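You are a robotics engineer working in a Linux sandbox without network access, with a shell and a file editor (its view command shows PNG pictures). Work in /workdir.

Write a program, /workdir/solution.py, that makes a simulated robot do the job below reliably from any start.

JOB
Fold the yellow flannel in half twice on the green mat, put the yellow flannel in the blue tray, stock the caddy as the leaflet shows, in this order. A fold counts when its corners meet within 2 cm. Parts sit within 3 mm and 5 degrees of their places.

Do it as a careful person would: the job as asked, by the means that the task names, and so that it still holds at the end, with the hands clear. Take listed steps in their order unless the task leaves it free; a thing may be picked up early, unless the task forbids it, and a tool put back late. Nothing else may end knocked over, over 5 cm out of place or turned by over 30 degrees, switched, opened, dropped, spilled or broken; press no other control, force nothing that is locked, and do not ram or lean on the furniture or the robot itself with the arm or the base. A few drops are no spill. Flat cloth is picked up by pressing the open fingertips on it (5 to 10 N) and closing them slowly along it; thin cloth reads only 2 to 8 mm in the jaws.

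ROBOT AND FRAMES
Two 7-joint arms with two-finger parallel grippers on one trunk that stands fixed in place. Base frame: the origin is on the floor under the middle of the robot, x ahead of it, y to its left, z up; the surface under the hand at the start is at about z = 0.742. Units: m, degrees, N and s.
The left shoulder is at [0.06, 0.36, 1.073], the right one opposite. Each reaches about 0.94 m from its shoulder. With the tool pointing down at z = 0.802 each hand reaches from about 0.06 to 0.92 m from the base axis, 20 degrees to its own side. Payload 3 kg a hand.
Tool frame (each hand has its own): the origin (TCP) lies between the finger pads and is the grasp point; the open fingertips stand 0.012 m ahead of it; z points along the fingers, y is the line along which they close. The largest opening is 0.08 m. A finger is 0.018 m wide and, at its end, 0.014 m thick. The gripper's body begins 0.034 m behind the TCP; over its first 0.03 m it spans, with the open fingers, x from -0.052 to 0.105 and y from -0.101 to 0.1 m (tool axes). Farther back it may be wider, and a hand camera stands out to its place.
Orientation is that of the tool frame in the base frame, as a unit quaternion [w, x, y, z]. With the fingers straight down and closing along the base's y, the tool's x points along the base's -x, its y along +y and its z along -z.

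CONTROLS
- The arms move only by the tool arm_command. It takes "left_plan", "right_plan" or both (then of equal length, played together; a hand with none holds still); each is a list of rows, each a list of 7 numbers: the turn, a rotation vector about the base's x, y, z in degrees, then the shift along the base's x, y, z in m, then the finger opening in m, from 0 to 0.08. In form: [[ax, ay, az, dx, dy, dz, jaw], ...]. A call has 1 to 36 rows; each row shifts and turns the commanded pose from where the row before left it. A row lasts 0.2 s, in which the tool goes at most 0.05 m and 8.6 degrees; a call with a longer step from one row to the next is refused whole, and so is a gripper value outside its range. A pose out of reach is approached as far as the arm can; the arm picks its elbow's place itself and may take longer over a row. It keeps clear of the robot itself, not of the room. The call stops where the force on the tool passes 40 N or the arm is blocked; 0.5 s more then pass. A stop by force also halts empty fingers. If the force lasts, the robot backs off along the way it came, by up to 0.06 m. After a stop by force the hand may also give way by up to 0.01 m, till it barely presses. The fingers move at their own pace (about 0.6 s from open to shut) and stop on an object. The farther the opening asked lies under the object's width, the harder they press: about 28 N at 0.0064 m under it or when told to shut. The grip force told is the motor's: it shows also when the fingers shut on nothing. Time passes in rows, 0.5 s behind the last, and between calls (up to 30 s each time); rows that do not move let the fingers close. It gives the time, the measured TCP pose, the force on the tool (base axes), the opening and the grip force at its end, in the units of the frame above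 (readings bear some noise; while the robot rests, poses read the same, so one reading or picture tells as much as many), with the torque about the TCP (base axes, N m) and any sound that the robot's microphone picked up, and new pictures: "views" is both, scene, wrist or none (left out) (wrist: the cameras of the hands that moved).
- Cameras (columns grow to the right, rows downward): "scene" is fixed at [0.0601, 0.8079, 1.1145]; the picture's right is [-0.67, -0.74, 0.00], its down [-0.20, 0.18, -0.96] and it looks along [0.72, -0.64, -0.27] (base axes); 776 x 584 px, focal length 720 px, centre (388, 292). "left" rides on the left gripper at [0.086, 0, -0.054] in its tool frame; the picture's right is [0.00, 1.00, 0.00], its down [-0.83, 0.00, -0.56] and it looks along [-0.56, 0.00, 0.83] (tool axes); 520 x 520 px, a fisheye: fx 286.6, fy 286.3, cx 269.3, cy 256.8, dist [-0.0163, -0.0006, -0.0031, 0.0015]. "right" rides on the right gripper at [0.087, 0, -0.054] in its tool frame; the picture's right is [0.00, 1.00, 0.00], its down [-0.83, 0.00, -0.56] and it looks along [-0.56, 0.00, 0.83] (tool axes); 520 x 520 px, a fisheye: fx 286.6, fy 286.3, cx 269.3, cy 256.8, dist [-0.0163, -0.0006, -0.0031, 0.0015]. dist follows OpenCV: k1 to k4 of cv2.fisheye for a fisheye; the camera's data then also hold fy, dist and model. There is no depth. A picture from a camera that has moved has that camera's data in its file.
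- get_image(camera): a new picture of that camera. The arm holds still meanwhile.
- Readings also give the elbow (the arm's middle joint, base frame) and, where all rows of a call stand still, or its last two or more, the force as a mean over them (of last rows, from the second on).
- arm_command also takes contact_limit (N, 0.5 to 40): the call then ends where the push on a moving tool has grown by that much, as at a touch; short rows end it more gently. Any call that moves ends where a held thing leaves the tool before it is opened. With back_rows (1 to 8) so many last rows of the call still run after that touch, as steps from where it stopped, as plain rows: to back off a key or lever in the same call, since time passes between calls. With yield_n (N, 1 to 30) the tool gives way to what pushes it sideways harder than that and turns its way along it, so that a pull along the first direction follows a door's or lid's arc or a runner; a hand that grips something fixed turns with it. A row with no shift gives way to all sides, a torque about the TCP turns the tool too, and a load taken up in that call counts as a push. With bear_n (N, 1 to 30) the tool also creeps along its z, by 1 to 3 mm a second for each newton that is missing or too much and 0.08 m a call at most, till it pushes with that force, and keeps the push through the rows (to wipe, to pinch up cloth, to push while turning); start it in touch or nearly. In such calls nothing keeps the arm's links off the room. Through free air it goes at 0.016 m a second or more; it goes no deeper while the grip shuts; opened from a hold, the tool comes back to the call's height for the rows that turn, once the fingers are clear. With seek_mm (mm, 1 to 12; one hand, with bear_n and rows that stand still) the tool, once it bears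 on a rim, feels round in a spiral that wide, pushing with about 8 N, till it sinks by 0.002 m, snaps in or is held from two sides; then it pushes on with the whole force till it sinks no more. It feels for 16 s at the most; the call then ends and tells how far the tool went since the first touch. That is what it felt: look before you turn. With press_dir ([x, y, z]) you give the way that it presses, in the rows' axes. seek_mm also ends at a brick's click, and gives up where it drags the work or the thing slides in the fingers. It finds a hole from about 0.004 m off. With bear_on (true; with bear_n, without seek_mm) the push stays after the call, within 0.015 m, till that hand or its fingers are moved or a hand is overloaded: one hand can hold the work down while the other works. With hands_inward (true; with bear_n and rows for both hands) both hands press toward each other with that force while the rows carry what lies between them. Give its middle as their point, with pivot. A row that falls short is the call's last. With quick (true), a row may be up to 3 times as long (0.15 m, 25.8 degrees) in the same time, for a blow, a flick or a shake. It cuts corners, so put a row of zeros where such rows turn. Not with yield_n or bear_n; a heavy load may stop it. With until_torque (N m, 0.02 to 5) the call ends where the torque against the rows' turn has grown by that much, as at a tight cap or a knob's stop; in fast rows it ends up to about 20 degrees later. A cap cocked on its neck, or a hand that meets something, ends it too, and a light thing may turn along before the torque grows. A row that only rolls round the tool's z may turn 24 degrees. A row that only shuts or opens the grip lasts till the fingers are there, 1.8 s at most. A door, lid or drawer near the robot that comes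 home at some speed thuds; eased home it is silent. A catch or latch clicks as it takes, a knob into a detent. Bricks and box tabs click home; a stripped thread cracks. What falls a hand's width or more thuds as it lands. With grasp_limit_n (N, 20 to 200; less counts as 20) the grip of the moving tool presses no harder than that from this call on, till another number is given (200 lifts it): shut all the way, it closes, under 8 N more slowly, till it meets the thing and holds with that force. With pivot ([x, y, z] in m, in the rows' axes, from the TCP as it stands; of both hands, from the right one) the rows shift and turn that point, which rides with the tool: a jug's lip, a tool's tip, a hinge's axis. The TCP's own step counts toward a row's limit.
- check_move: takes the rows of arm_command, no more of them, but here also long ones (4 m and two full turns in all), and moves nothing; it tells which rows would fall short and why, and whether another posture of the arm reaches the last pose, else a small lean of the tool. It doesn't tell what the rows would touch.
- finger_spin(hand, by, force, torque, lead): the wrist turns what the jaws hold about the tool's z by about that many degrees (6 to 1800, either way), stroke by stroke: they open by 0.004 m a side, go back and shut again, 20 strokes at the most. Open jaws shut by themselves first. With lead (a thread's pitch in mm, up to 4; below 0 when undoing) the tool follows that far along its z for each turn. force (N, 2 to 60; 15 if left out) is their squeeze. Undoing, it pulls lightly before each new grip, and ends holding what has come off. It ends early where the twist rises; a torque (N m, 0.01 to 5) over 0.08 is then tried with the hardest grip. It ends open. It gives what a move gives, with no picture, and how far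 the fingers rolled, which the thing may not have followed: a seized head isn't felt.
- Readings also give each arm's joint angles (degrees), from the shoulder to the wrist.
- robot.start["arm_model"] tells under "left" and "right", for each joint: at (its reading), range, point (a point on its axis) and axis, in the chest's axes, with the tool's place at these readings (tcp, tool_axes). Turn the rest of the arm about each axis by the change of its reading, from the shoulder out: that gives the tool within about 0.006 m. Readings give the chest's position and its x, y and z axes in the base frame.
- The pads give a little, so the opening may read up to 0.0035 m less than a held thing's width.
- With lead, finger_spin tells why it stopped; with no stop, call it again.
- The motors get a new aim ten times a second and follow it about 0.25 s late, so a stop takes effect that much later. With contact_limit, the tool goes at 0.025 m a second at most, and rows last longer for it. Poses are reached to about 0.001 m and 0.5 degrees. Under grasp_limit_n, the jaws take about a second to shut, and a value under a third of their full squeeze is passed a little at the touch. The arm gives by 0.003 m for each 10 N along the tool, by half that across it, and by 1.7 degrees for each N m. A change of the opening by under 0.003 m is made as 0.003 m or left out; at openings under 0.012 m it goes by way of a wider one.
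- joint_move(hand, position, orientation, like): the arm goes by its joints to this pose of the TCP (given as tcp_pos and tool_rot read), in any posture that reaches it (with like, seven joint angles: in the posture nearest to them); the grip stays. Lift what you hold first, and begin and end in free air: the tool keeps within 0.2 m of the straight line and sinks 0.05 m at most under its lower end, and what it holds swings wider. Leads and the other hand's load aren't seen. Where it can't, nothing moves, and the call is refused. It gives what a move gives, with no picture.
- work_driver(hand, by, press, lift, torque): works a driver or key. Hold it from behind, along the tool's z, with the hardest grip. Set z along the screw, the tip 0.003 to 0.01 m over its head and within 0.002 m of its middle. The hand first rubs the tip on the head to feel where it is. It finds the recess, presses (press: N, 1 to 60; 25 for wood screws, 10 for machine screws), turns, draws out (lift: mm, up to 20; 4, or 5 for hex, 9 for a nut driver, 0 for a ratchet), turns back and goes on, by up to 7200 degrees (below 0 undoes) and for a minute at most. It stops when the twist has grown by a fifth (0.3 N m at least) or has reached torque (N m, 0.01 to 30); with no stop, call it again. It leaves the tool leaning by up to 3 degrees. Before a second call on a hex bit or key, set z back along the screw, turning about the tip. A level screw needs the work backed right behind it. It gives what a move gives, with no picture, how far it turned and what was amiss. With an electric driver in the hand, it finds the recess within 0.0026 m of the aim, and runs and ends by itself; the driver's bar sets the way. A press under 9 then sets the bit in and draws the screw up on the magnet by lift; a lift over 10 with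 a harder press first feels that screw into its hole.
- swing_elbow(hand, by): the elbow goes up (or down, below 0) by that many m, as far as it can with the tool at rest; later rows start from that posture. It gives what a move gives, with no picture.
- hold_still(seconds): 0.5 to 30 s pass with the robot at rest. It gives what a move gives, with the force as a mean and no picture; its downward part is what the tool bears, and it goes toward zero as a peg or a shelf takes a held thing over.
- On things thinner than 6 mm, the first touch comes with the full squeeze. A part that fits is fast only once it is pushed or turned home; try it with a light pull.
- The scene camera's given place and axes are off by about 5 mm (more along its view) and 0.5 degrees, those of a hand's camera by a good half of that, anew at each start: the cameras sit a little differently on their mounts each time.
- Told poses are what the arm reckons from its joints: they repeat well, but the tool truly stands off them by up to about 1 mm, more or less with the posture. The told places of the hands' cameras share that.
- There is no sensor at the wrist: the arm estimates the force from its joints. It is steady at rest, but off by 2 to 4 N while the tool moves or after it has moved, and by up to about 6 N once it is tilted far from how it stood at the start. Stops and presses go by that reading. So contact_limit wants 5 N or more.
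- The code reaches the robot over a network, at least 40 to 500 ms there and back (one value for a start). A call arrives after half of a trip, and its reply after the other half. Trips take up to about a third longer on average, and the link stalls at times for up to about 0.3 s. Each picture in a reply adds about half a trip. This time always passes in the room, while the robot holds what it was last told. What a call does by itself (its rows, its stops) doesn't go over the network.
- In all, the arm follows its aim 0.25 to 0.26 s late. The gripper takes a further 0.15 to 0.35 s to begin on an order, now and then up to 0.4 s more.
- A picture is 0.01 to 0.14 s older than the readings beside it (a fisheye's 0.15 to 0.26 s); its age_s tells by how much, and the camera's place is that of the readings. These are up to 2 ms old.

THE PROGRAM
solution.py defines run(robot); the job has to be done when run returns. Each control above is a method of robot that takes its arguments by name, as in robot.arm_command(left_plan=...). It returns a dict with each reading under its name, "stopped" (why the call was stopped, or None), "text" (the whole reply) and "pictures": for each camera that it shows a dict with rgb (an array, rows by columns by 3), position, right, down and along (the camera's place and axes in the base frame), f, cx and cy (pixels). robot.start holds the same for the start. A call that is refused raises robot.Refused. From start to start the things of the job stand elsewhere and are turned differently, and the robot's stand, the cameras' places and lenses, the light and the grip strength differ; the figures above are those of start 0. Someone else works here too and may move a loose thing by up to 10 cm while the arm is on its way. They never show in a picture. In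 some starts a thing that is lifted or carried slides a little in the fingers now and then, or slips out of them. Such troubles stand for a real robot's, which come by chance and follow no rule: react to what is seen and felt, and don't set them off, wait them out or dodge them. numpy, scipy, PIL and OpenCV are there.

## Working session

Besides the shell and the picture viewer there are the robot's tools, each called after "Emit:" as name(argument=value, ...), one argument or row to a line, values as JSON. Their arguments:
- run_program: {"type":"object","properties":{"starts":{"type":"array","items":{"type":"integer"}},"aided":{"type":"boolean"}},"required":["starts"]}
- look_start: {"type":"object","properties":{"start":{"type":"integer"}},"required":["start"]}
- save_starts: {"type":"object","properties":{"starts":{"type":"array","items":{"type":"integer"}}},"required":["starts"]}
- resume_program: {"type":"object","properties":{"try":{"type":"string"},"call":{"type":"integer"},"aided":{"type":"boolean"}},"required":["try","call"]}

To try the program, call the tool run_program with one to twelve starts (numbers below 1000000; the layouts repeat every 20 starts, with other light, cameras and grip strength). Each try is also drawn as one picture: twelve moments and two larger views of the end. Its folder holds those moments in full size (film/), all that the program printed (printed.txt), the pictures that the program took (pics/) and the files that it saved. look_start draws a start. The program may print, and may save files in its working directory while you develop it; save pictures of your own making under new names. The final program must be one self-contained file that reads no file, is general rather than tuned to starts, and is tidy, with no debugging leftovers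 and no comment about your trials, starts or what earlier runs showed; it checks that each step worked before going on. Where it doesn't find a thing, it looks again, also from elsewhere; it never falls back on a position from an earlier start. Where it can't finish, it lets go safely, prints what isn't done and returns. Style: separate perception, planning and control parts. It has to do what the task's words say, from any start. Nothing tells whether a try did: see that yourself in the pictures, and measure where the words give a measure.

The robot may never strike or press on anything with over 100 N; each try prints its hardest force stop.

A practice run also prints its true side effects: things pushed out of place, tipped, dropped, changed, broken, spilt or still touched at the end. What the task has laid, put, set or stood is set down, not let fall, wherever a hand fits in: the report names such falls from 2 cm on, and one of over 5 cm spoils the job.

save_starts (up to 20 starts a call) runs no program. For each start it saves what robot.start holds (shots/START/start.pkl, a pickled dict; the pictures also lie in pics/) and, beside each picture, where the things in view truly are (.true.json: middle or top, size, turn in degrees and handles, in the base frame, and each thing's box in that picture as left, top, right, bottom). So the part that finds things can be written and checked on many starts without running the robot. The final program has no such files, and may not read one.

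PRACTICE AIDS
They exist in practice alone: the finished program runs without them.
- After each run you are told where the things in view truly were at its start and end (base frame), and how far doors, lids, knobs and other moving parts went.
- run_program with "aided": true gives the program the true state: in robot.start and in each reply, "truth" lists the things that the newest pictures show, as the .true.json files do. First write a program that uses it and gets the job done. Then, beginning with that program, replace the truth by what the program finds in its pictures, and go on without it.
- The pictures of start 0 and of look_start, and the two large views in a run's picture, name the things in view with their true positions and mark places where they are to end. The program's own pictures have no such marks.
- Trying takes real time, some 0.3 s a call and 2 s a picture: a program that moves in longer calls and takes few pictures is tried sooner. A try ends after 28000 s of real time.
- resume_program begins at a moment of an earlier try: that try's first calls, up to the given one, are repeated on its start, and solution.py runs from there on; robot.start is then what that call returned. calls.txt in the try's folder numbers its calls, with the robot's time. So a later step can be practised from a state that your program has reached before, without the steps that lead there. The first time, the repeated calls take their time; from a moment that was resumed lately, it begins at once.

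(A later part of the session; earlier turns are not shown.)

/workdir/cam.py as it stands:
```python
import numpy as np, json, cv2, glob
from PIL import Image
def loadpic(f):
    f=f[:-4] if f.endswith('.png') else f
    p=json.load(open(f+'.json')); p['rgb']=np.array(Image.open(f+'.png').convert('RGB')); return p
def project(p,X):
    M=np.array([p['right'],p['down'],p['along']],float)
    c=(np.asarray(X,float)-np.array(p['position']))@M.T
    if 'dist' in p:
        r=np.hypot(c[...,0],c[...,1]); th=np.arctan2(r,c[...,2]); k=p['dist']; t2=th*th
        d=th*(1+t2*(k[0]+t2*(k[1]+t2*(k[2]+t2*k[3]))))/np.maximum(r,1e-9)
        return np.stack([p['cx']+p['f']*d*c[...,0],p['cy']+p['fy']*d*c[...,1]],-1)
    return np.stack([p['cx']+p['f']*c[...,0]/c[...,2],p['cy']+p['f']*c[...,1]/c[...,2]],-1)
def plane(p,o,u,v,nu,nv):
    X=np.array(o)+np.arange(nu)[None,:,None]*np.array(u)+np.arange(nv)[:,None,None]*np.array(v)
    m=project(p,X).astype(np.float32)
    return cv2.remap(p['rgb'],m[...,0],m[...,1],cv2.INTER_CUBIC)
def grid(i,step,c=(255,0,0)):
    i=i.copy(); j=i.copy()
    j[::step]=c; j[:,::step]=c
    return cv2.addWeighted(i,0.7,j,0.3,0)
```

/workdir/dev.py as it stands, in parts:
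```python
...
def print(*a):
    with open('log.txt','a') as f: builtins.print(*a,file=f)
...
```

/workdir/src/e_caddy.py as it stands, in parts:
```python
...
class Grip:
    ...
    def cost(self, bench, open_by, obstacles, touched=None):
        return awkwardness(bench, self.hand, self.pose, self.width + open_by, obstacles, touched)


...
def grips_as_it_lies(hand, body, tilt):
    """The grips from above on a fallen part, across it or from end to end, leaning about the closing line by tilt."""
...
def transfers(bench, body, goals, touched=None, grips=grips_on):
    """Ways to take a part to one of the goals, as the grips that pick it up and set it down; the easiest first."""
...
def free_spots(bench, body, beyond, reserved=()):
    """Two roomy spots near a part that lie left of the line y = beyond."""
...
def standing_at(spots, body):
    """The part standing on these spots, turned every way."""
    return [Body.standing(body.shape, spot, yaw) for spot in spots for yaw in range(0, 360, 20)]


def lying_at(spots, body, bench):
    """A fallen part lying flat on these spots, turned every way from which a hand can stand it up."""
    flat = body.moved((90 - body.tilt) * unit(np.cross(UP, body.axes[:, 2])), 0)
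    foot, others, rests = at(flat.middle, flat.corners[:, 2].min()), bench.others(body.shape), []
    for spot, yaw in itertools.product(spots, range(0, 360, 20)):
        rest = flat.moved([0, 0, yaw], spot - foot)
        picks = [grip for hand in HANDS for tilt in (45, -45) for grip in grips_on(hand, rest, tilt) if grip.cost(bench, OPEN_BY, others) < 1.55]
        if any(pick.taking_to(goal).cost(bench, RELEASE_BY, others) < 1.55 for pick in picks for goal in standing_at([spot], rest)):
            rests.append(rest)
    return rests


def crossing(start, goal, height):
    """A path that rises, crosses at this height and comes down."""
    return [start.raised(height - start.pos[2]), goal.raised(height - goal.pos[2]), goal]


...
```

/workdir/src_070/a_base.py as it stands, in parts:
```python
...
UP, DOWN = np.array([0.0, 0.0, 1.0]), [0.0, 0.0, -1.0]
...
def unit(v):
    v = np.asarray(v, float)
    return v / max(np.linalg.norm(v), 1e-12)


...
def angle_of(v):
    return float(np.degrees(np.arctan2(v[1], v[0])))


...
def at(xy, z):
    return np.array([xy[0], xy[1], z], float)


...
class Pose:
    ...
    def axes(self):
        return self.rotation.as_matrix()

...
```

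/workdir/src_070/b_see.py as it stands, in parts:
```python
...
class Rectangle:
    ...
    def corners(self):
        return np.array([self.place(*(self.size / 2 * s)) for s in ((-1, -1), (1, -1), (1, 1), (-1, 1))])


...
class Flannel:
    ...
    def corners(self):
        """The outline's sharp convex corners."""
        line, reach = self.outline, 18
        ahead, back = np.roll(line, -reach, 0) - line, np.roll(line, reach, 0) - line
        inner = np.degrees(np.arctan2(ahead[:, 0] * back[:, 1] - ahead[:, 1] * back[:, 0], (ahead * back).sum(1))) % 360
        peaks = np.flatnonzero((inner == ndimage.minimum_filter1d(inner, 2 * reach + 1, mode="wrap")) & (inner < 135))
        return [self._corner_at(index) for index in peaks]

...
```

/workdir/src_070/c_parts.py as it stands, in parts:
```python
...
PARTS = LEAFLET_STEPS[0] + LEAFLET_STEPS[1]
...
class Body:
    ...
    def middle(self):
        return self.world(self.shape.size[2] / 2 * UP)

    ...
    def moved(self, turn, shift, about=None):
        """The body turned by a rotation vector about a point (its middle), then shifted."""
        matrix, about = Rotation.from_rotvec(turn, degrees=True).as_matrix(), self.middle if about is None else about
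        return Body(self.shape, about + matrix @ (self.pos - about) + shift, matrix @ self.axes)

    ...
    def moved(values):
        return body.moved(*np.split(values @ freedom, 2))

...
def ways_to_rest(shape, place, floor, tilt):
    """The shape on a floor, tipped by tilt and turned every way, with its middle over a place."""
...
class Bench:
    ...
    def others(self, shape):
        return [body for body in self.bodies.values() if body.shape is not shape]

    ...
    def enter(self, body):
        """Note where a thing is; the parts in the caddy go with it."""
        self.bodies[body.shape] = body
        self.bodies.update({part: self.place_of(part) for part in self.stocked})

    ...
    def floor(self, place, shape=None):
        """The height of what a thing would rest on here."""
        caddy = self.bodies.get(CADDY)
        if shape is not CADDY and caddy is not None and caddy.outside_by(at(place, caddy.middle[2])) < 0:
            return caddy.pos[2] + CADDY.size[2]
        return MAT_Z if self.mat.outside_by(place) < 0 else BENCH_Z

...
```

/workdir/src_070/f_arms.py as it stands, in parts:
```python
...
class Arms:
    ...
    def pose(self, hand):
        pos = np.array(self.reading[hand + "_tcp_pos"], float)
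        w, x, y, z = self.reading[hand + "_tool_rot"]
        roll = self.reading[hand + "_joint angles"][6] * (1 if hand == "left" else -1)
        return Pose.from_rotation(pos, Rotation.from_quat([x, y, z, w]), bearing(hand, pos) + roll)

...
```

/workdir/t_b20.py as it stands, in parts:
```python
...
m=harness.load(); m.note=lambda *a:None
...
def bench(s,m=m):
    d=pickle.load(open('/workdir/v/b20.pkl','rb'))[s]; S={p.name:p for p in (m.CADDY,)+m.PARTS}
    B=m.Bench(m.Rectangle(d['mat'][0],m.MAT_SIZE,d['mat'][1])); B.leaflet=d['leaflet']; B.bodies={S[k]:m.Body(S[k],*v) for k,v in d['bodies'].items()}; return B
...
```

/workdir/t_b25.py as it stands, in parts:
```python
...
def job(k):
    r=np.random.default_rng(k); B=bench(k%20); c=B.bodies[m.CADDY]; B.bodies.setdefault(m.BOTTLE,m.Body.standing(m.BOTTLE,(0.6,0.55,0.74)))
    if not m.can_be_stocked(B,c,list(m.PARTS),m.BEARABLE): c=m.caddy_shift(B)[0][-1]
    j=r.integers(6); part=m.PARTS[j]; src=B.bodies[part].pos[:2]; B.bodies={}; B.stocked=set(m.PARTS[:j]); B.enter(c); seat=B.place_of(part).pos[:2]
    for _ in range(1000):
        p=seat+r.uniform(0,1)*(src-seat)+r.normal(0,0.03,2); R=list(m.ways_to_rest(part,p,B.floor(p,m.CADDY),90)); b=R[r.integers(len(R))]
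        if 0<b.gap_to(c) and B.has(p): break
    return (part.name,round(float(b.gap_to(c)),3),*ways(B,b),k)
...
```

```bash
cd /workdir; cat src/c_parts.py
```

```text
# ======================================================================================
# Perception: the caddy and its parts, by fitting their shapes to the pictures
# ======================================================================================

class Convex:
    """A convex solid: its corners, the planes of its faces, and samples of its edges.
    A sample is four vectors: its place, the edge's direction and the normals of the two faces."""

    def __init__(self, corners):
        self.corners = np.asarray(corners, float)
        hull = spatial.ConvexHull(self.corners)
        self.planes = np.unique(hull.equations.round(6), axis=0)
        normals, edges = hull.equations[:, :3], []
        for face, (triangle, neighbours) in enumerate(zip(hull.simplices, hull.neighbors)):
            for k, other in enumerate(neighbours):
                if other > face and normals[face] @ normals[other] < 0.9999:
                    edges += edge_samples(*self.corners[np.delete(triangle, k)], normals[face], normals[other])
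        self.edges = np.array(edges)

    def hides(self, eye, points):
        """Whether the solid stands between the eye and points."""
        depth = points @ self.planes[:, :3].T + self.planes[:, 3] + 0.0002
        rate = (eye - points) @ self.planes[:, :3].T
        crossing = -depth / np.where(np.abs(rate) < 1e-9, 1e-9, rate)
        return np.where(rate < 0, crossing, 0).max(1) < np.where(rate < 0, 1, crossing).min(1)

    def outside_by(self, points):
        return (points @ self.planes[:, :3].T + self.planes[:, 3]).max(-1)


def edge_samples(start, end, normal, other_normal):
    count = int(np.ceil(np.linalg.norm(end - start) / 0.003))
    return [[start + (k + 0.5) / count * (end - start), unit(end - start), normal, other_normal] for k in range(count)]


def ring(radius, sides=32):
    return radius * np.array([heading(360 * k / sides) for k in range(sides)])


def oblong(length, width, rounding=0.0):
    corners = np.array([[1, 1], [-1, 1], [-1, -1], [1, -1]]) * [length / 2 - rounding, width / 2 - rounding]
    return np.unique([corner + rounding * heading(90 * k + turn) for k, corner in enumerate(corners)
                      for turn in (0, 30, 60, 90)], axis=0) if rounding else corners


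def prism(outline, bottom, top):
    return Convex([at(point, z) for point in outline for z in (bottom, top)])


def turned(*profile):
    """The solid turned from a profile of (radius, height)."""
    sides = max(12, int(1500 * profile[0][0]))
    return Convex([at(point, z) for radius, z in profile for point in ring(radius, sides)])


def cuboid(low, high):
    return Convex(list(itertools.product(*zip(low, high))))


@dataclass(frozen=True, eq=False)
class Shape:
    """A thing's solids, standing on its origin. The first is its main one."""
    name: str
    solids: list
    colour: str = ""
    place: tuple = ()       # in the caddy, as the leaflet shows it
    holes: tuple = ()       # outlines in its top

    @cached_property
    def size(self):
        return np.ptp(self.solids[0].corners, axis=0)

    @property
    def is_round(self):
        return len(self.solids[0].corners) > 8

    @cached_property
    def edges(self):
        rims = [sample for hole in self.holes for start, end in zip(hole, np.roll(hole, -1, 0))
                for sample in edge_samples(at(start, self.size[2]), at(end, self.size[2]), UP, at(left_of(unit(end - start)), 0))]
        return np.concatenate([solid.edges for solid in self.solids] + [np.reshape(rims, (-1, 4, 3))])

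    @cached_property
    def points(self):
        """Points all over the edges, about 8 mm apart, and the corners of all but the round solids."""
        places = np.concatenate([solid.edges[:, 0] for solid in self.solids])
        thinned = places[np.unique(np.round(places / 0.008), axis=0, return_index=True)[1]]
        return np.concatenate([thinned] + [solid.corners for solid in self.solids if len(solid.corners) < 20])


def bob(name, colour, radius, felt, height, place):
    bevel = 0.00125
    return Shape(name, [turned((radius, bevel), (radius, felt - bevel), (radius - bevel, 0), (radius - bevel, felt)),
                        turned((0.003, felt), (0.003, height))], colour, place)


def bar(colour, place):
    return Shape(colour + " bar", [prism(oblong(0.036, 0.022), 0, 0.055)], colour, place)


BOTTLE = Shape("bottle", [turned((0.018, 0), (0.018, 0.0615), (0.011, 0.073)), turned((0.012, 0.073), (0.012, 0.086))],
               "label", (-0.0698, 0.022))
LEAFLET_STEPS = ((bob("grey bob", "grey", 0.015, 0.044, 0.066, (0.0698, 0.022)),
                  bob("orange bob", "orange", 0.022, 0.04, 0.062, (0.0, 0.022)), BOTTLE),
                 (bar("red", (0.066, -0.036)), bar("white", (0.0, -0.036)), bar("blue", (-0.066, -0.036))))
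PARTS = LEAFLET_STEPS[0] + LEAFLET_STEPS[1]
PLAY, HOLE_FLOOR = 0.0006, 0.012
CADDY = Shape("caddy", [prism(oblong(0.2, 0.12, 0.008), 0, 0.032)], "wood", holes=tuple(
    part.place + (ring(part.size[0] / 2 + PLAY) if part.is_round else oblong(*(part.size[:2] + 2 * PLAY))) for part in PARTS))


@dataclass(frozen=True, eq=False)
class Body:
    """A shape at a place; the columns of axes are its own axes."""
    shape: Shape
    pos: np.ndarray
    axes: np.ndarray

    @staticmethod
    def standing(shape, pos, yaw=0.0):
        return Body(shape, np.asarray(pos, float), Rotation.from_euler("z", yaw, degrees=True).as_matrix())

    def world(self, points):
        return self.pos + np.asarray(points, float) @ self.axes.T

    def local(self, points):
        return (np.asarray(points, float) - self.pos) @ self.axes

    @property
    def middle(self):
        return self.world(self.shape.size[2] / 2 * UP)

    @property
    def yaw(self):
        return angle_of(self.axes[:, 0])

    @property
    def tilt(self):
        return float(np.degrees(np.arccos(np.clip(self.axes[2, 2], -1, 1))))

    @property
    def corners(self):
        return self.world(np.concatenate([solid.corners for solid in self.shape.solids]))

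    @cached_property
    def points(self):
        return self.world(self.shape.points)

    def gap_to(self, other):
        """About how far the bodies are apart, if that is under 3 cm; below 0 if they meet."""
        gaps = [0.03]
        for one, two in ((self, other), (other, self)):
            near = two.points[np.all((two.points > one.points.min(0) - 0.03) & (two.points < one.points.max(0) + 0.03), axis=1)]
            gaps += [one.outside_by(near).min()] if len(near) else []
        return min(gaps)

    def moved(self, turn, shift, about=None):
        """The body turned by a rotation vector about a point (its middle), then shifted."""
        matrix, about = Rotation.from_rotvec(turn, degrees=True).as_matrix(), self.middle if about is None else about
        return Body(self.shape, about + matrix @ (self.pos - about) + shift, matrix @ self.axes)

    def hides(self, eye, points):
        return np.any([solid.hides(self.local(eye), self.local(points)) for solid in self.shape.solids], axis=0)

    def outside_by(self, points):
        return np.min([solid.outside_by(self.local(points)) for solid in self.shape.solids], axis=0)

    def edges_seen(self, view, others):
        """The samples of outlines and sharp edges that a view shows, as places and directions in the body's own axes."""
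        places, directions, first, second = np.moveaxis(self.shape.edges, 1, 0)
        sight = self.local(view.position) - places
        faces = np.array([(first * sight).sum(1) > 0, (second * sight).sum(1) > 0])
        seen = faces.any(0) & (~faces.all(0) | ((first * second).sum(1) < 0.5))
        seen[seen] = view.shows(view.project(self.world(places[seen])))
        for other in [self, *others]:
            seen[seen] = ~other.hides(view.position, self.world(places[seen]))
        return places[seen], directions[seen]


PALM = Shape("palm, with its box, its camera and the flange", [
    Convex([(x * thick, way * y, z) for x in (-1, 1) for way in (-1, 1)
            for thick, y, z in ((0.02, 0.101, -0.034), (0.021, 0.101, -0.1), (0.031, 0.04, -0.05), (0.031, 0.04, -0.11))]),
    cuboid((-0.053, -0.018, -0.085), (0, 0.018, -0.043)), cuboid((0.075, -0.018, -0.09), (0.113, 0.018, -0.044)),
    cuboid((0, -0.018, -0.11), (0.09, 0.018, -0.062)), turned((0.046, -0.2), (0.046, -0.098))])


@lru_cache(maxsize=200)
def fingers_at(jaw, margin=0.0):
    """The two fingers in the tool frame."""
    tip = [(y, z) for y in (-margin, 0.0145 + margin) for z in (TIP_AHEAD + margin, -0.008)]
    root = [(-margin, -0.008), (0.0145 + margin, -0.008), (0.028 + margin, -0.024), (0.028 + margin, -0.04), (-margin, -0.04)]
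    return Shape("fingers", [Convex([(x * (FINGER_HALF_WIDTH + margin), way * (jaw / 2 + y), z) for x in (-1, 1) for y, z in profile])
                             for way in (-1, 1) for profile in (tip, root)])


def find_edges(view, body, others, reach):
    """Where the picture has edges near the body's: its samples, their normals in the picture,
    the pixels found up to reach away along these, and how sharp the edge is there."""
    places, directions = body.edges_seen(view, others)
    pixels = view.project(body.world(places))
    along = view.project(body.world(places + 0.0005 * directions)) - pixels
    along /= np.linalg.norm(along, axis=1, keepdims=True) + 1e-9
    normals, steps = along[:, ::-1] * [-1, 1], np.arange(-reach - 0.5, reach + 0.6, 0.5)
    probes = (pixels[:, None, None] + steps[:, None, None] * normals[:, None, None]
              + np.array([-1.5, 0, 1.5])[:, None] * along[:, None, None])
    change = np.linalg.norm(np.einsum("nsack,nk->nsc", view.slopes(probes), normals), axis=-1) / 3
    best = 1 + np.argmax((change * np.exp(-0.5 * (steps / reach) ** 2))[:, 1:-1], axis=1)
    before, peak, after = (change[np.arange(len(best)), best + k] for k in (-1, 0, 1))
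    offsets = steps[best] + 0.5 * np.clip((after - before) / np.maximum(2 * (2 * peak - before - after), 1e-6), -1, 1)
    return places, normals, pixels + offsets[:, None] * normals, peak


def fit(body, views, freedom, others=(), reaches=(6, 4, 3, 2)):
    """The body moved until its edges lie on those of the pictures, and the share of them that do.
    Each row of freedom is a way for it to move, a turn and a shift of about the size to be expected."""
    freedom, values = np.asarray(freedom, float), np.zeros(len(freedom))
    grains = [max(1.0, 0.0006 * view.focal[0] / np.linalg.norm(body.middle - view.position)) for view in views]

    def moved(values):
        return body.moved(*np.split(values @ freedom, 2))

    def gaps(values):
        guess = moved(values)
        return np.concatenate([((view.project(guess.world(places)) - pixels) * normals).sum(1) / grain
                               for view, grain, (places, normals, pixels, _) in zip(views, grains, found)])

    for reach in reaches:
        found = [find_edges(view, moved(values), others, round(reach * grain)) for view, grain in zip(views, grains)]
        sharp = np.clip(np.concatenate([edges[3] for edges in found]) / SHARP_EDGE, 0, 1)
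        if len(sharp) < 15:
            return body, 0.0
        for _ in range(4):
            off = gaps(values)
            slopes = np.column_stack([(gaps(values + 0.01 * step) - off) / 0.01 for step in np.eye(len(values))])
            weights = sharp / (1 + (off / (0.25 * reach)) ** 2) * min(1, 80 / len(sharp))
            values = values - np.linalg.solve(slopes.T @ (weights[:, None] * slopes) + np.eye(len(values)),
                                              slopes.T @ (weights * off) + values)
    return moved(values), np.sum((np.abs(gaps(values)) < 1.0) & (sharp > 0.4)) / max(len(sharp), 50)


def leeway(turns, shifts, axes=np.eye(3)):
    """A freedom for fit: turns about three axes and shifts along them."""
    return np.block([[np.diag(turns) @ axes.T, np.zeros((3, 3))], [np.zeros((3, 3)), np.diag(shifts) @ axes.T]])


def likeness(plan, colour):
    """How much each cell of a plan looks like a thing of this colour, from 0 to 1."""
    if colour in COLOURS:
        return plan.colour(colour).astype(np.float32)
    light, red, blue = plan.ratios
    plain = (np.abs(red) < 0.13) & (np.abs(blue) < 0.2) & plan.seen
    if not plain.any():
        return plain.astype(np.float32)
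    usual = np.percentile(light[plain], 25)
    bench = (plain & (light < 1.4 * usual)).astype(np.float32)
    bright = light / ((cv2.GaussianBlur(light * bench, (0, 0), 15) + 0.01 * usual) / (cv2.GaussianBlur(bench, (0, 0), 15) + 0.01))
    if colour == "grey":
        return plain * np.clip((bright - 1.05) / 0.3, 0, 1) * ~grown(bright > 2.2, 1)
    return np.maximum(plain * np.clip((bright - 1.4) / 0.6, 0, 1), (colour == "label") * (red < -0.5) * (blue < -0.2))


def silhouette(plan, view, z, bodies):
    """The cells of a plan at the height z that bodies stand in front of."""
    mask = np.zeros(plan.seen.shape, np.uint8)
    for body in bodies:
        for solid in body.shape.solids:
            rays = body.world(solid.corners) - view.position
            places = view.position[:2] + rays[:, :2] * (z - view.position[2]) / np.minimum(rays[:, 2:], -1e-3)
            cv2.fillConvexPoly(mask, cv2.convexHull(np.round((places - plan.low) / plan.step)[:, ::-1].astype(np.int32)), 1)
    return mask > 0


STANDING, LYING, LEANING = (0,), (90,), (0, 22, 45, 68)     # tilts that a thing is looked for with


def ways_to_rest(shape, place, floor, tilt):
    """The shape on a floor, tipped by tilt and turned every way, with its middle over a place."""
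    for tip in [[tilt, 0, 0], [0, tilt, 0]][:1 if shape.is_round or not tilt else 2]:
        body = Body.standing(shape, at(place, 0)).moved(tip, 0)
        body = body.moved([0, 0, 0], (floor - body.corners[:, 2].min()) * UP)
        step = np.degrees((0.007 if tilt % 90 else 0.005) / np.linalg.norm(body.corners[:, :2] - place, axis=1).max())
        period = 360 if tilt % 90 or shape.holes else 180 if not shape.is_round else 360 if tilt else step
        yield from (body.moved([0, 0, yaw], 0) for yaw in np.arange(0, period, step))


def best_shift(body, views, others, spread):
    """The body shifted level to where the pictures have the most edges along its own, and a score for it."""
    shifts = np.moveaxis(np.mgrid[-spread:spread:0.002, -spread:spread:0.002], 0, -1).reshape(-1, 2)
    total, count = np.zeros(len(shifts)), 10
    for view in views:
        places, directions = body.edges_seen(view, others)
        points = body.world(places)
        pixels = view.project(points)
        along, *rates = (1000 * (view.project(points + 0.001 * way) - pixels) for way in (directions @ body.axes.T, *np.eye(3)[:2]))
        facing = np.round(np.degrees(np.arctan2(along[:, 0], -along[:, 1])) / 22.5).astype(int) % 8
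        total += view.edge_maps[(facing, *view.cells(pixels + np.tensordot(shifts, rates, 1)))].sum(1)
        count += len(points)
    return body.moved([0, 0, 0], at(shifts[np.argmax(total)], 0)), total.max() / count


def seated(part, caddy):
    """The part in its place in the caddy."""
    return Body(part, caddy.world(at(part.place, HOLE_FLOOR)), caddy.axes)


class Bench:
    """What stands on the bench: the caddy and its parts, where they were last seen."""

    SURE, LIKELY = 0.72, 0.55       # shares of a thing's edges that a picture has to show

    def __init__(self, mat):
        self.mat, self.bodies, self.leaflet = mat, {}, None
        self.stocked = set()
        self.ruled_out = []     # bodies that a close look did not bear out
        self.low, self.high = mat.middle + (-0.218, -0.21), mat.middle + (0.235, 0.66)

    def others(self, shape):
        return [body for body in self.bodies.values() if body.shape is not shape]

    def loose(self):
        return [self.bodies[part] for part in PARTS if part not in self.stocked]

    def place_of(self, part):
        return seated(part, self.bodies[CADDY])

    def enter(self, body):
        """Note where a thing is; the parts in the caddy go with it."""
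        self.bodies[body.shape] = body
        self.bodies.update({part: self.place_of(part) for part in self.stocked})

    def forget(self, shape):
        self.bodies.pop(shape, None)
        self.stocked.discard(shape)

    def floor(self, place, shape=None):
        """The height of what a thing would rest on here."""
        caddy = self.bodies.get(CADDY)
        if shape is not CADDY and caddy is not None and caddy.outside_by(at(place, caddy.middle[2])) < 0:
            return caddy.pos[2] + CADDY.size[2]
        return MAT_Z if self.mat.outside_by(place) < 0 else BENCH_Z

    def has(self, place):
        return bool(np.all(place > self.low) and np.all(place < self.high) and self.leaflet_gap(at(place, BENCH_Z)) > 0.005)

    def note_leaflet(self, views):
        """Trace the foot of the leaflet, the large white patch at the back of the bench."""
        plans = [Plan(view, self.low + (0.3, 0), self.high + (0.15, 0), BENCH_Z, 0.002) for view in views]
        white = largest(opened(np.any([likeness(plan, "white") > 0.9 for plan in plans], axis=0), 1))
        front = np.where(white.any(0), np.argmax(white, axis=0), 10 * len(white))
        front = ndimage.minimum_filter1d(ndimage.median_filter(front, 45), 21)
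        self.leaflet = plans[0].places(np.column_stack([front, np.arange(len(front))]))

    def leaflet_gap(self, points):
        """How far points stay before the leaflet, which leans back."""
        x, y, z = np.atleast_2d(points).T
        return (np.interp(y, self.leaflet[:, 1], self.leaflet[:, 0]) + 0.35 * (z - BENCH_Z) - x).min()

    # ---- following what is known

    def leeway(self, body):
        """How a thing may sit off from where it is thought to rest; on the mat's edge it may lean."""
        if body.shape is CADDY:
            return leeway((0.7, 0.7, 5), (0.01, 0.01, 0.001))
        if 10 < body.tilt < 80:
            return leeway((8, 8, 10), (0.01, 0.01, 0.004))
        lean = 3 if abs(self.mat.outside_by(body.middle[:2])) < 0.025 else 0
        return leeway((lean, lean, 0 if body.shape.is_round and body.tilt < 45 else 10), (0.01, 0.01, 0.0004))

    def follow(self, body, views, held=()):
        if body.shape is CADDY:
            body = Body.standing(CADDY, at(body.pos, BENCH_Z), body.yaw)
        return fit(body, views, self.leeway(body), [*self.others(body.shape), *held], (8, 6, 4, 3, 2))

    def refit(self, body, view, *held):
        """The body's place, corrected by a close view."""
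        body, share = self.follow(body, [view], held)
        note("refit", body.shape.name, share, body.pos, body.yaw, body.tilt)
        if share < self.LIKELY:
            self.ruled_out.append(body)
            raise Trouble(f"the {body.shape.name} is not where it was")
        self.enter(body)
        return body

    def check(self, view):
        """Make sure that the things that a view should show nearby are still where they were."""
        for body in [self.bodies[CADDY], *self.loose()]:
            if np.linalg.norm(body.middle - view.position) < 0.35 and len(body.edges_seen(view, self.others(body.shape))[0]) > 45:
                note("check", body.shape.name, self.follow(body, [view])[1])
                if self.follow(body, [view])[1] < 0.4:
                    raise Trouble(f"the {body.shape.name} is not where it was")

    def see_held(self, body, pose, view):
        """A part in the hand at this pose, which may have slid down or turned there, and the share of its edges that show."""
        others = self.others(body.shape)
        held, share = fit(body, [view], leeway((0, 0.7, 0), (0.002, 0.001, 0.002), pose.axes), others)
        for turns, good, margin in (((0,), 0.92, 0.04), ((8, -8, 18, -18), 0.55, 0.15)):
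            if share < good:
                starts = [body.moved(turn * pose.axes[:, 1], -drop * UP, pose.pos) for drop in (0.004, 0.009, 0.014) for turn in turns]
                slid, better = max((fit(start, [view], leeway((0, 5 if turns[0] else 0.7, 0), (0.002, 0.001, 0.003), pose.axes), others)
                                    for start in starts), key=lambda fitted: fitted[1])
                held, share = (slid, better) if better > share + margin else (held, share)
        return held, share

    def note_seated(self, part, views):
        """Whether the views show the part in its place in the caddy; if so, it counts as stocked."""
        place = self.place_of(part)
        body, share = fit(place, views, leeway((0, 0, 0), (0.0007, 0.0007, 0.003)), self.others(part))
        note("seated", part.name, share, body.middle - place.middle)
        if share < 0.62 or np.linalg.norm(body.middle - place.middle) > 0.003:
            return False
        self.stocked.add(part)
        self.enter(place)
        return True

    # ---- searching

    def survey(self, views, shapes, least):
        """Find these things where they were, or else anywhere; returns those that show with a rating under least."""
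        if self.leaflet is None:
            self.note_leaflet(views)
        missing = []
        for shape in sorted(shapes, key=lambda shape: ("wood", "red", "blue", "orange", "label", "white", "grey").index(shape.colour)):
            before = self.bodies.get(shape) if shape not in self.stocked else None
            self.forget(shape)
            if shape is not CADDY and self.note_seated(shape, views):
                continue
            body, rating = self.follow(before, views) if before else (None, 0.0)
            rating *= self.credit(body) if before else 0
            for tilts, enough in ((STANDING, 0), (LYING, 0.08), (LEANING, 0.04))[:1 if shape is CADDY else 3]:
                if rating < self.SURE + enough:
                    rating, body = max((rating, body), self.search(shape, views, tilts), key=lambda found: found[0])
            note("search", shape.name, rating, *((body.middle, body.yaw, body.tilt) if body else ()))
            if rating > least:
                if shape is not CADDY and body.tilt < 5 and np.linalg.norm(body.middle - self.place_of(shape).middle) < 0.003:
                    self.stocked.add(shape)
                self.enter(body)
            elif shape is CADDY:
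                return shapes
            else:
                missing.append(shape)
        return missing

    def credit(self, body):
        """How far it can be believed that a thing rests so, from 0 to 1."""
        if body.shape is CADDY or not self.has(body.middle[:2]):
            return float(self.has(body.middle[:2]))
        gaps = {other.shape: body.gap_to(other) for other in self.others(body.shape)}
        unpropped = 10 < body.tilt < 80 and min(gaps.values()) > 0.005
        clashes = self.leaflet_gap(body.points) < -0.004 or any(gap < -0.005 for shape, gap in gaps.items() if shape is not CADDY)
        doubts = sum(wrong.shape is body.shape and np.linalg.norm(wrong.middle - body.middle) < 0.02 for wrong in self.ruled_out)
        return 0.0 if unpropped or clashes else 0.8 ** doubts

    def patches(self, shape, views, z):
        """Where the views have patches of the shape's colour at a height, the clearest first,
        and a function that tells how much of that colour a body would cover."""
        others, scale = self.others(shape), shape.size[1]
        others = [other for other in others if shape is not CADDY or other.shape not in self.stocked]
        plans = [Plan(view, self.low - 0.01, self.high + 0.04, z, 0.002) for view in views]
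        free = [plan.seen & ~grown(silhouette(plan, view, z, others), 1) for plan, view in zip(plans, views)]
        alike = [likeness(plan, shape.colour) * mask for plan, mask in zip(plans, free)]
        mean = (np.sum(alike, axis=0) / np.maximum(np.sum(free, axis=0), 1)).astype(np.float32)
        if shape is CADDY:
            mean = closed(opened(mean > 0.4, 2), 16).astype(np.float32)
        blobs = cv2.GaussianBlur(mean, (0, 0), 150 * scale) - cv2.GaussianBlur(mean, (0, 0), 450 * scale)
        peaks = np.argwhere((blobs == ndimage.maximum_filter(blobs, int(500 * scale))) & (blobs > 0.06))

        def colour_share(body):
            return np.concatenate([[0]] + [like[silhouette(plan, view, z, [body]) & mask]
                                           for plan, view, like, mask in zip(plans, views, alike, free)]).mean()

        places = [plans[0].places(cell) for cell in sorted(peaks, key=lambda cell: -blobs[tuple(cell)])]
        return list(filter(self.has, places))[:8], colour_share

    def search(self, shape, views, tilts):
        """A rating from 0 to 1 and the body that best explains a patch of the shape's colour."""
        others = [other for other in self.others(shape) if shape is not CADDY or other.shape not in self.stocked]
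        places, colour_share = self.patches(shape, views, BENCH_Z + 0.9 * shape.size[1 if tilts is LYING else 2])
        spots = [(place, self.floor(place, shape)) for place in places]
        if tilts is LEANING:
            over_caddy = {place: self.bodies[CADDY].outside_by(at(place, BENCH_Z + 0.01)) < 0.01 for place in map(tuple, places)
                          if min(other.outside_by(at(place, BENCH_Z + 0.03)) for other in others) < 0.04}
            spots = [(np.array(place), BENCH_Z + rise) for place in list(over_caddy)[:3]
                     for rise in ((0, HOLE_FLOOR, 0.022, CADDY.size[2]) if over_caddy[place] else (0,))]
        tries = [best_shift(body, views, others, max(0.022, 0.4 * shape.size[1]))
                 for (place, floor), tilt in itertools.product(spots, tilts) for body in ways_to_rest(shape, place, floor, tilt)]
        found = [(0.0, None)]
        for body, _ in sorted(tries, key=lambda tried: -tried[1])[:6 + 3 * len(tilts)]:
            body, share = fit(body, views, self.leeway(body), others)
            if shape is CADDY and self.stocked:
                body, share = fit(body, views, self.leeway(body), others + [seated(part, body) for part in self.stocked])
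            found.append((self.credit(body) * share * min(1, colour_share(body) / 0.2), body))
        return max(found, key=lambda rated: rated[0])
```

```bash
cd /workdir; cat t_b20.py | head -30; cat > t_b27.py <<'E'
from t_b20 import *
import itertools
B=bench(3); c=B.bodies[m.CADDY]; print(c.pos, B.mat.middle)
B.bodies={}; B.enter(c)
for part in (m.PARTS[0],m.PARTS[1],m.PARTS[2],m.PARTS[3]):
  for p in ((0.62,0.1),(0.7,0.2),(0.76,0.1)):
    p=np.array(p); R=list(m.ways_to_rest(part,p,B.floor(p,m.CADDY),90)); b0=R[0]
    out=[]
    for yaw in range(0,360,20):
        b=b0.moved([0,0,yaw],0); W=m.transfers(B,b,m.standing_at([m.at(p,B.floor(p,m.CADDY))],b))
        out.append(f'{W[0][0]:.1f}{W[0][1].hand[0]}' if W else '-')
    print(part.name,p,' '.join(out))
E
OMP_NUM_THREADS=1 python3 t_b27.py
```

```text
"""Benches of the 20 layouts as the program sees them, in a pickle."""
import harness,glob,pickle,numpy as np,cv2,sys
from cam import loadpic
from multiprocessing import Pool
m=harness.load(); m.note=lambda *a:None
D={s:f'runs/068_start{200+s}/pics/' for s in range(12)}
D.update({12:'runs/067_start192/c',13:'runs/067_start193/c',14:'runs/067_start194/c',15:'runs/061_start135/c',16:'runs/061_start136/c',17:'runs/067_start197/c',18:'runs/067_start198/c',19:'runs/062_start159/c'})
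def one(s):
    F={h:[f for f in sorted(glob.glob(D[s]+f'0*_{h}.png')) if '000_' not in f] for h in m.HANDS}
    views={h:[m.View(loadpic(f)) for f in F[h][:3]] for h in m.HANDS}
    mo,mat=m.calibrate(views,m.find_mat(views['right'][0]))
    V=[m.View(loadpic(f)).remounted(mo['left']) for f in F['left'][3:5]]
    B=m.Bench(mat); miss=B.survey(V,(m.CADDY,)+m.PARTS,B.LIKELY)
    print(s,[x.name for x in miss],np.round(B.bodies[m.CADDY].pos,3),round(B.bodies[m.CADDY].yaw),'leaflet x',B.leaflet[:,0].min().round(3),flush=True)
    return dict(mat=(mat.middle,mat.yaw),leaflet=B.leaflet,bodies={k.name:(b.pos,b.axes) for k,b in B.bodies.items()})
def bench(s,m=m):
    d=pickle.load(open('/workdir/v/b20.pkl','rb'))[s]; S={p.name:p for p in (m.CADDY,)+m.PARTS}
    B=m.Bench(m.Rectangle(d['mat'][0],m.MAT_SIZE,d['mat'][1])); B.leaflet=d['leaflet']; B.bodies={S[k]:m.Body(S[k],*v) for k,v in d['bodies'].items()}; return B
if __name__=='__main__':
    cv2.setNumThreads(1)
    pickle.dump(Pool(2).map(one,range(20)),open('v/b20.pkl','wb'))
[0.87430346 0.14046279 0.73998396] [ 0.75736761 -0.2192839 ]
grey bob [0.62 0.1 ] 2.1r 2.2r 2.2r 2.4r 2.5l 2.8l 2.7l 2.2l 2.2l 2.1l 2.1l 2.0l 2.0l 2.0l 2.0l 2.0r 2.0r 2.1r
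grey bob [0.7 0.2] - - - - - 2.4l 2.5l 2.3l 2.2l 2.2l 2.1l 2.1l 2.0l 2.0l 2.1l 2.1l 2.2l 2.2l
grey bob [0.76 0.1 ] - - - - - - - - - - - - - 2.2l 2.2l 2.3l 2.5l -
orange bob [0.62 0.1 ] 2.1r 2.2r 2.2r 2.3r 2.5l 2.9l 2.7l 2.2l 2.2l 2.1l 2.1l 2.0l 2.0l 2.0l 2.0l 2.0r 2.0r 2.1r
orange bob [0.7 0.2] 3.0r - - - - 2.6l 2.4l 2.3l 2.2l 2.2l 2.1l 2.1l 2.0l 2.0l 2.1l 2.1l 2.2l 2.2l
orange bob [0.76 0.1 ] - - - - - - - - - - - - - 2.5l 2.2l 2.3l 3.0l -
bottle [0.62 0.1 ] 1.9r 1.9r 2.0r 2.1r 2.4l 2.4l 1.9l 1.9l 1.9l 1.8l 1.8l 1.7l 1.7l 1.7l 1.8l 1.7r 1.8r 1.8r
bottle [0.7 0.2] 3.2r - - - - 2.3l 2.4l 2.0l 1.9l 1.9l 1.8l 1.8l 1.7l 1.7l 1.8l 1.8l 1.9l 1.9l
bottle [0.76 0.1 ] - - - - - - - - - - - - - 1.9l 1.9l 1.9r 2.3l -
red bar [0.62 0.1 ] 2.2l 2.1l 2.1l 2.0l 2.1l 2.1l 2.1r 2.1r 2.2r 2.2l 2.1l 2.1l 2.0l 2.1l 2.1l 2.1r 2.1r 2.2r
red bar [0.7 0.2] 2.2l 2.2l 2.1l 2.1l 2.1l 2.1l 2.2l 2.2l 2.3l 2.2l 2.2l 2.1l 2.1l 2.1l 2.1l 2.2l 2.2l 2.3l
red bar [0.76 0.1 ] - - - - 2.3l 2.3l 2.3r 2.3r - - - - - 2.3l 2.3l 2.3r 2.3r -
```

```bash
cd /workdir; cat > t_b26.py <<'E'
from t_b20 import *
import t_b25,sys
def dbg(B,b):
    sp=m.free_spots(B,b,B.mat.middle[1]); R=m.lying_at(sp,b,B); ob=B.others(b.shape)
    print(b.shape.name,b.middle.round(3),b.axes[:,2].round(2),'caddy',B.bodies[m.CADDY].pos.round(3),round(B.bodies[m.CADDY].yaw),len(R),np.round(sp,2).tolist(),[round(m.angle_of(r.axes[:,2])) for r in R])
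    P=[(round(g.cost(B,m.OPEN_BY,ob),2),h[0],t,round(g.pose.yaw),round(g.width,3)) for h in m.HANDS for t in m.TILTS for g in m.grips_as_it_lies(h,b,t)]
    print('   picks',sorted(p for p in P if p[0]<9)[:6])
    return 'x',0
t_b25.ways=dbg
for k in map(int,sys.argv[1:]): t_b25.job(k)
E
OMP_NUM_THREADS=1 python3 t_b26.py 8 10 14 19 27 29 30 34 35 36 42 47 49 51 54 57 59 65 74 77
```

```text
white bar [0.859 0.409 0.751] [0.92 0.4  0.  ] caddy [0.825 0.239 0.74 ] -69 0 [[0.76, 0.44, 0.74], [0.72, 0.5, 0.74]] []
   picks [(np.float64(0.29), 'l', 10, 23, np.float64(0.036)), (np.float64(0.46), 'l', 20, 23, np.float64(0.036)), (np.float64(0.64), 'l', -10, -157, np.float64(0.036)), (np.float64(0.73), 'l', 10, 23, np.float64(0.036)), (np.float64(0.89), 'l', 20, 23, np.float64(0.036)), (np.float64(0.95), 'l', -10, -157, np.float64(0.036))]
white bar [0.712 0.288 0.758] [-0.44  0.9   0.  ] caddy [0.81  0.316 0.74 ] 110 0 [[0.64, 0.28, 0.74], [0.66, 0.21, 0.74]] []
   picks [(np.float64(0.25), 'l', 10, 26, np.float64(0.055)), (np.float64(0.34), 'l', 0, 26, np.float64(0.055)), (np.float64(0.41), 'l', 20, 26, np.float64(0.055)), (np.float64(0.7), 'l', -20, -154, np.float64(0.055)), (np.float64(0.87), 'l', -30, -154, np.float64(0.055)), (np.float64(1.04), 'l', -40, -154, np.float64(0.055))]
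grey bob [0.788 0.352 0.755] [ 0.54 -0.84  0.  ] caddy [0.828 0.246 0.74 ] 9 0 [[0.76, 0.41, 0.74], [0.69, 0.4, 0.74]] []
   picks [(np.float64(0.14), 'l', 0, -58, np.float64(0.03)), (np.float64(0.31), 'l', -10, -58, np.float64(0.03)), (np.float64(0.31), 'l', 10, -58, np.float64(0.03)), (np.float64(0.38), 'l', 0, -58, np.float64(0.03)), (np.float64(0.42), 'l', 10, -58, np.float64(0.03)), (np.float64(0.48), 'l', 20, -58, np.float64(0.03))]
red bar [0.74  0.445 0.751] [0.97 0.25 0.  ] caddy [0.798 0.33  0.74 ] 125 0 [[0.69, 0.51, 0.74], [0.75, 0.55, 0.74]] []
   picks [(np.float64(0.74), 'l', 0, -75, np.float64(0.055)), (np.float64(0.87), 'l', 0, 105, np.float64(0.055)), (np.float64(1.0), 'l', 10, -75, np.float64(0.055))]
grey bob [0.934 0.231 0.755] [-0.58 -0.82  0.  ] caddy [0.822 0.228 0.74 ] -77 0 [[0.76, 0.43, 0.74], [0.77, 0.01, 0.74]] []
   picks []
blue bar [0.708 0.201 0.751] [ 0.3  -0.95  0.  ] caddy [0.84  0.309 0.74 ] 77 0 [[0.66, 0.18, 0.74], [0.65, 0.25, 0.74]] []
   picks [(np.float64(0.08), 'l', 0, 17, np.float64(0.055)), (np.float64(0.24), 'l', -10, 17, np.float64(0.055)), (np.float64(0.24), 'l', 10, 17, np.float64(0.055)), (np.float64(0.41), 'l', 20, 17, np.float64(0.055)), (np.float64(0.79), 'l', -20, 17, np.float64(0.055)), (np.float64(0.87), 'l', -30, -163, np.float64(0.055))]
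grey bob [0.695 0.297 0.755] [ 1.  -0.1  0. ] caddy [0.81  0.316 0.74 ] 110 0 [[0.64, 0.28, 0.74], [0.66, 0.21, 0.74]] []
   picks [(np.float64(0.0), 'l', 0, -6, np.float64(0.03)), (np.float64(0.06), 'l', 0, -6, np.float64(0.03)), (np.float64(0.17), 'l', -10, -6, np.float64(0.03)), (np.float64(0.17), 'l', 10, -6, np.float64(0.03)), (np.float64(0.17), 'l', 10, -6, np.float64(0.03)), (np.float64(0.33), 'l', 20, -6, np.float64(0.03))]
grey bob [0.776 0.391 0.755] [ 0. -1.  0.] caddy [0.828 0.246 0.74 ] 9 0 [[0.76, 0.41, 0.74], [0.69, 0.4, 0.74]] []
   picks [(np.float64(0.17), 'l', 0, 0, np.float64(0.066)), (np.float64(0.22), 'l', 0, 90, np.float64(0.03)), (np.float64(0.22), 'l', 0, 90, np.float64(0.03)), (np.float64(0.23), 'l', 0, -90, np.float64(0.03)), (np.float64(0.23), 'l', 0, -90, np.float64(0.03)), (np.float64(0.3), 'l', 10, 0, np.float64(0.066))]
grey bob [0.765 0.258 0.755] [0.89 0.45 0.  ] caddy [0.812 0.184 0.74 ] 38 0 [[0.71, 0.32, 0.74], [0.77, 0.37, 0.74]] []
   picks [(np.float64(0.7), 'l', 0, -63, np.float64(0.066)), (np.float64(0.88), 'l', 10, -63, np.float64(0.066))]
bottle [0.775 0.336 0.758] [0.29 0.96 0.  ] caddy [0.845 0.282 0.74 ] -105 16 [[0.69, 0.37, 0.74], [0.67, 0.3, 0.74]] [73, 93, 173, -167, -147, -127, -107, -47, 73, 93, 173, -167, -147, -127, -107, -47]
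   picks []
grey bob [0.737 0.294 0.755] [-0.26  0.97  0.  ] caddy [0.822 0.216 0.74 ] 87 0 [[0.65, 0.29, 0.74], [0.67, 0.37, 0.74]] []
   picks [(np.float64(0.63), 'l', 0, 15, np.float64(0.066)), (np.float64(0.78), 'l', 10, 15, np.float64(0.066)), (np.float64(0.98), 'l', 0, -165, np.float64(0.066)), (np.float64(1.04), 'l', 20, 15, np.float64(0.066)), (np.float64(1.13), 'l', -10, -165, np.float64(0.066)), (np.float64(1.39), 'l', -20, -165, np.float64(0.066))]
grey bob [0.918 0.217 0.755] [0.51 0.86 0.  ] caddy [0.822 0.228 0.74 ] -77 0 [[0.77, 0.01, 0.74], [0.76, 0.43, 0.74]] []
   picks []
grey bob [0.698 0.27  0.755] [0.77 0.64 0.  ] caddy [0.84  0.309 0.74 ] 77 0 [[0.66, 0.29, 0.74], [0.65, 0.22, 0.74]] []
   picks [(np.float64(0.12), 'l', 0, 40, np.float64(0.03)), (np.float64(0.12), 'l', 0, 40, np.float64(0.03)), (np.float64(0.17), 'l', 0, -50, np.float64(0.066)), (np.float64(0.27), 'l', 10, -50, np.float64(0.066)), (np.float64(0.28), 'l', 10, 40, np.float64(0.03)), (np.float64(0.29), 'l', -10, 40, np.float64(0.03))]
bottle [0.77  0.378 0.758] [0.63 0.77 0.  ] caddy [0.826 0.254 0.74 ] 81 18 [[0.74, 0.46, 0.74], [0.68, 0.4, 0.74]] [91, 111, -169, -149, -109, -89, -69, 51, 71, 91, 111, 171, -169, -149, -129, -109, -69, -49]
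   picks []
orange bob [0.743 0.333 0.762] [ 0.97 -0.26  0.  ] caddy [0.828 0.246 0.74 ] 9 0 [[0.74, 0.41, 0.74], [0.67, 0.39, 0.74]] []
   picks [(np.float64(0.84), 'l', 0, 75, np.float64(0.062)), (np.float64(0.9), 'l', 0, -105, np.float64(0.062))]
grey bob [0.771 0.278 0.755] [-0.05 -1.    0.  ] caddy [0.848 0.315 0.74 ] -90 0 [[0.68, 0.28, 0.74], [0.68, 0.35, 0.74]] []
   picks [(np.float64(0.54), 'l', 0, -3, np.float64(0.066)), (np.float64(0.8), 'l', 10, -3, np.float64(0.066)), (np.float64(0.96), 'l', 0, -183, np.float64(0.066)), (np.float64(1.22), 'l', -10, -183, np.float64(0.066))]
white bar [0.79  0.488 0.758] [0.94 0.33 0.  ] caddy [0.798 0.33  0.74 ] 125 0 [[0.77, 0.55, 0.74], [0.7, 0.52, 0.74]] []
   picks [(np.float64(0.51), 'l', 10, -71, np.float64(0.055)), (np.float64(0.53), 'l', 20, -71, np.float64(0.055)), (np.float64(0.58), 'l', -20, 109, np.float64(0.055)), (np.float64(0.73), 'l', 0, -71, np.float64(0.055)), (np.float64(0.75), 'l', -30, 109, np.float64(0.055)), (np.float64(0.83), 'l', -10, 109, np.float64(0.055))]
orange bob [0.757 0.233 0.762] [ 1.   -0.03  0.  ] caddy [0.815 0.106 0.741] -121 0 [[0.71, 0.26, 0.74], [0.76, 0.32, 0.74]] []
   picks [(np.float64(0.02), 'l', 0, -2, np.float64(0.044)), (np.float64(0.18), 'l', 0, -2, np.float64(0.044)), (np.float64(0.19), 'l', -10, -2, np.float64(0.044)), (np.float64(0.19), 'l', 10, -2, np.float64(0.044)), (np.float64(0.26), 'l', 10, -2, np.float64(0.044)), (np.float64(0.36), 'l', 20, -2, np.float64(0.044))]
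orange bob [0.686 0.283 0.762] [-0.23 -0.97  0.  ] caddy [0.828 0.246 0.74 ] 9 0 [[0.63, 0.35, 0.74], [0.69, 0.4, 0.74]] []
   picks [(np.float64(0.01), 'l', 0, -13, np.float64(0.062)), (np.float64(0.18), 'l', -10, -13, np.float64(0.062)), (np.float64(0.18), 'l', 10, -13, np.float64(0.062)), (np.float64(0.35), 'l', 20, -13, np.float64(0.062)), (np.float64(0.45), 'l', -20, -13, np.float64(0.062)), (np.float64(0.46), 'l', 0, -193, np.float64(0.062))]
grey bob [0.752 0.25  0.755] [ 0.54 -0.84  0.  ] caddy [0.848 0.315 0.74 ] -90 0 [[0.68, 0.25, 0.74], [0.7, 0.15, 0.74]] []
   picks [(np.float64(0.64), 'l', 0, 32, np.float64(0.066)), (np.float64(0.87), 'l', 10, 32, np.float64(0.066)), (np.float64(0.88), 'l', 0, -148, np.float64(0.066)), (np.float64(1.11), 'l', -10, -148, np.float64(0.066))]
```

```bash
cd /workdir; python3 - <<'E'
p='src/e_caddy.py'; s=open(p).read()
old=s[s.index('def lying_at'):s.index('def crossing')]
new='''def lying_at(spots, body, bench):
    """A fallen part lying flat on these spots, turned every way from which a hand can stand it up."""
    flat = body.moved((90 - body.tilt) * unit(np.cross(UP, body.axes[:, 2])), 0)
    foot = at(flat.middle, flat.corners[:, 2].min())
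    rests = [(flat.moved([0, 0, yaw], spot - foot), spot) for spot in spots for yaw in range(0, 360, 20)]
    return [rest for rest, spot in rests if any(way[0] < 2.6 for way in transfers(bench, rest, standing_at([spot], rest)))]


'''
open(p,'w').write(s.replace(old,new))
E
time OMP_NUM_THREADS=1 python3 t_b25.py
```

```text
('lay', 5.185882568359375)
Counter({('bar', 'stand'): 58, ('tle', 'stand'): 14, ('bob', 'stand'): 14, ('bob', 'ends'): 9, ('bar', 'ends'): 8, ('bob', 'lay'): 6, ('bob', 'none'): 5, ('tle', 'none'): 4, ('bar', 'lay'): 2})
[('grey bob', 0.015, 'none', 3.4737141132354736, 27), ('bottle', 0.002, 'none', 5.143311500549316, 36), ('grey bob', 0.007, 'none', 3.7005159854888916, 47), ('bottle', 0.006, 'none', 5.054913759231567, 51), ('grey bob', 0.007, 'none', 4.300650358200073, 81), ('bottle', 0.005, 'none', 5.7046637535095215, 92), ('grey bob', 0.001, 'none', 3.861006021499634, 107), ('bottle', 0.024, 'none', 4.303079128265381, 111), ('orange bob', 0.015, 'none', 3.7934114933013916, 113)]
11.273735046386719
real	2m58.043s
user	5m15.549s
sys	0m0.123s
```

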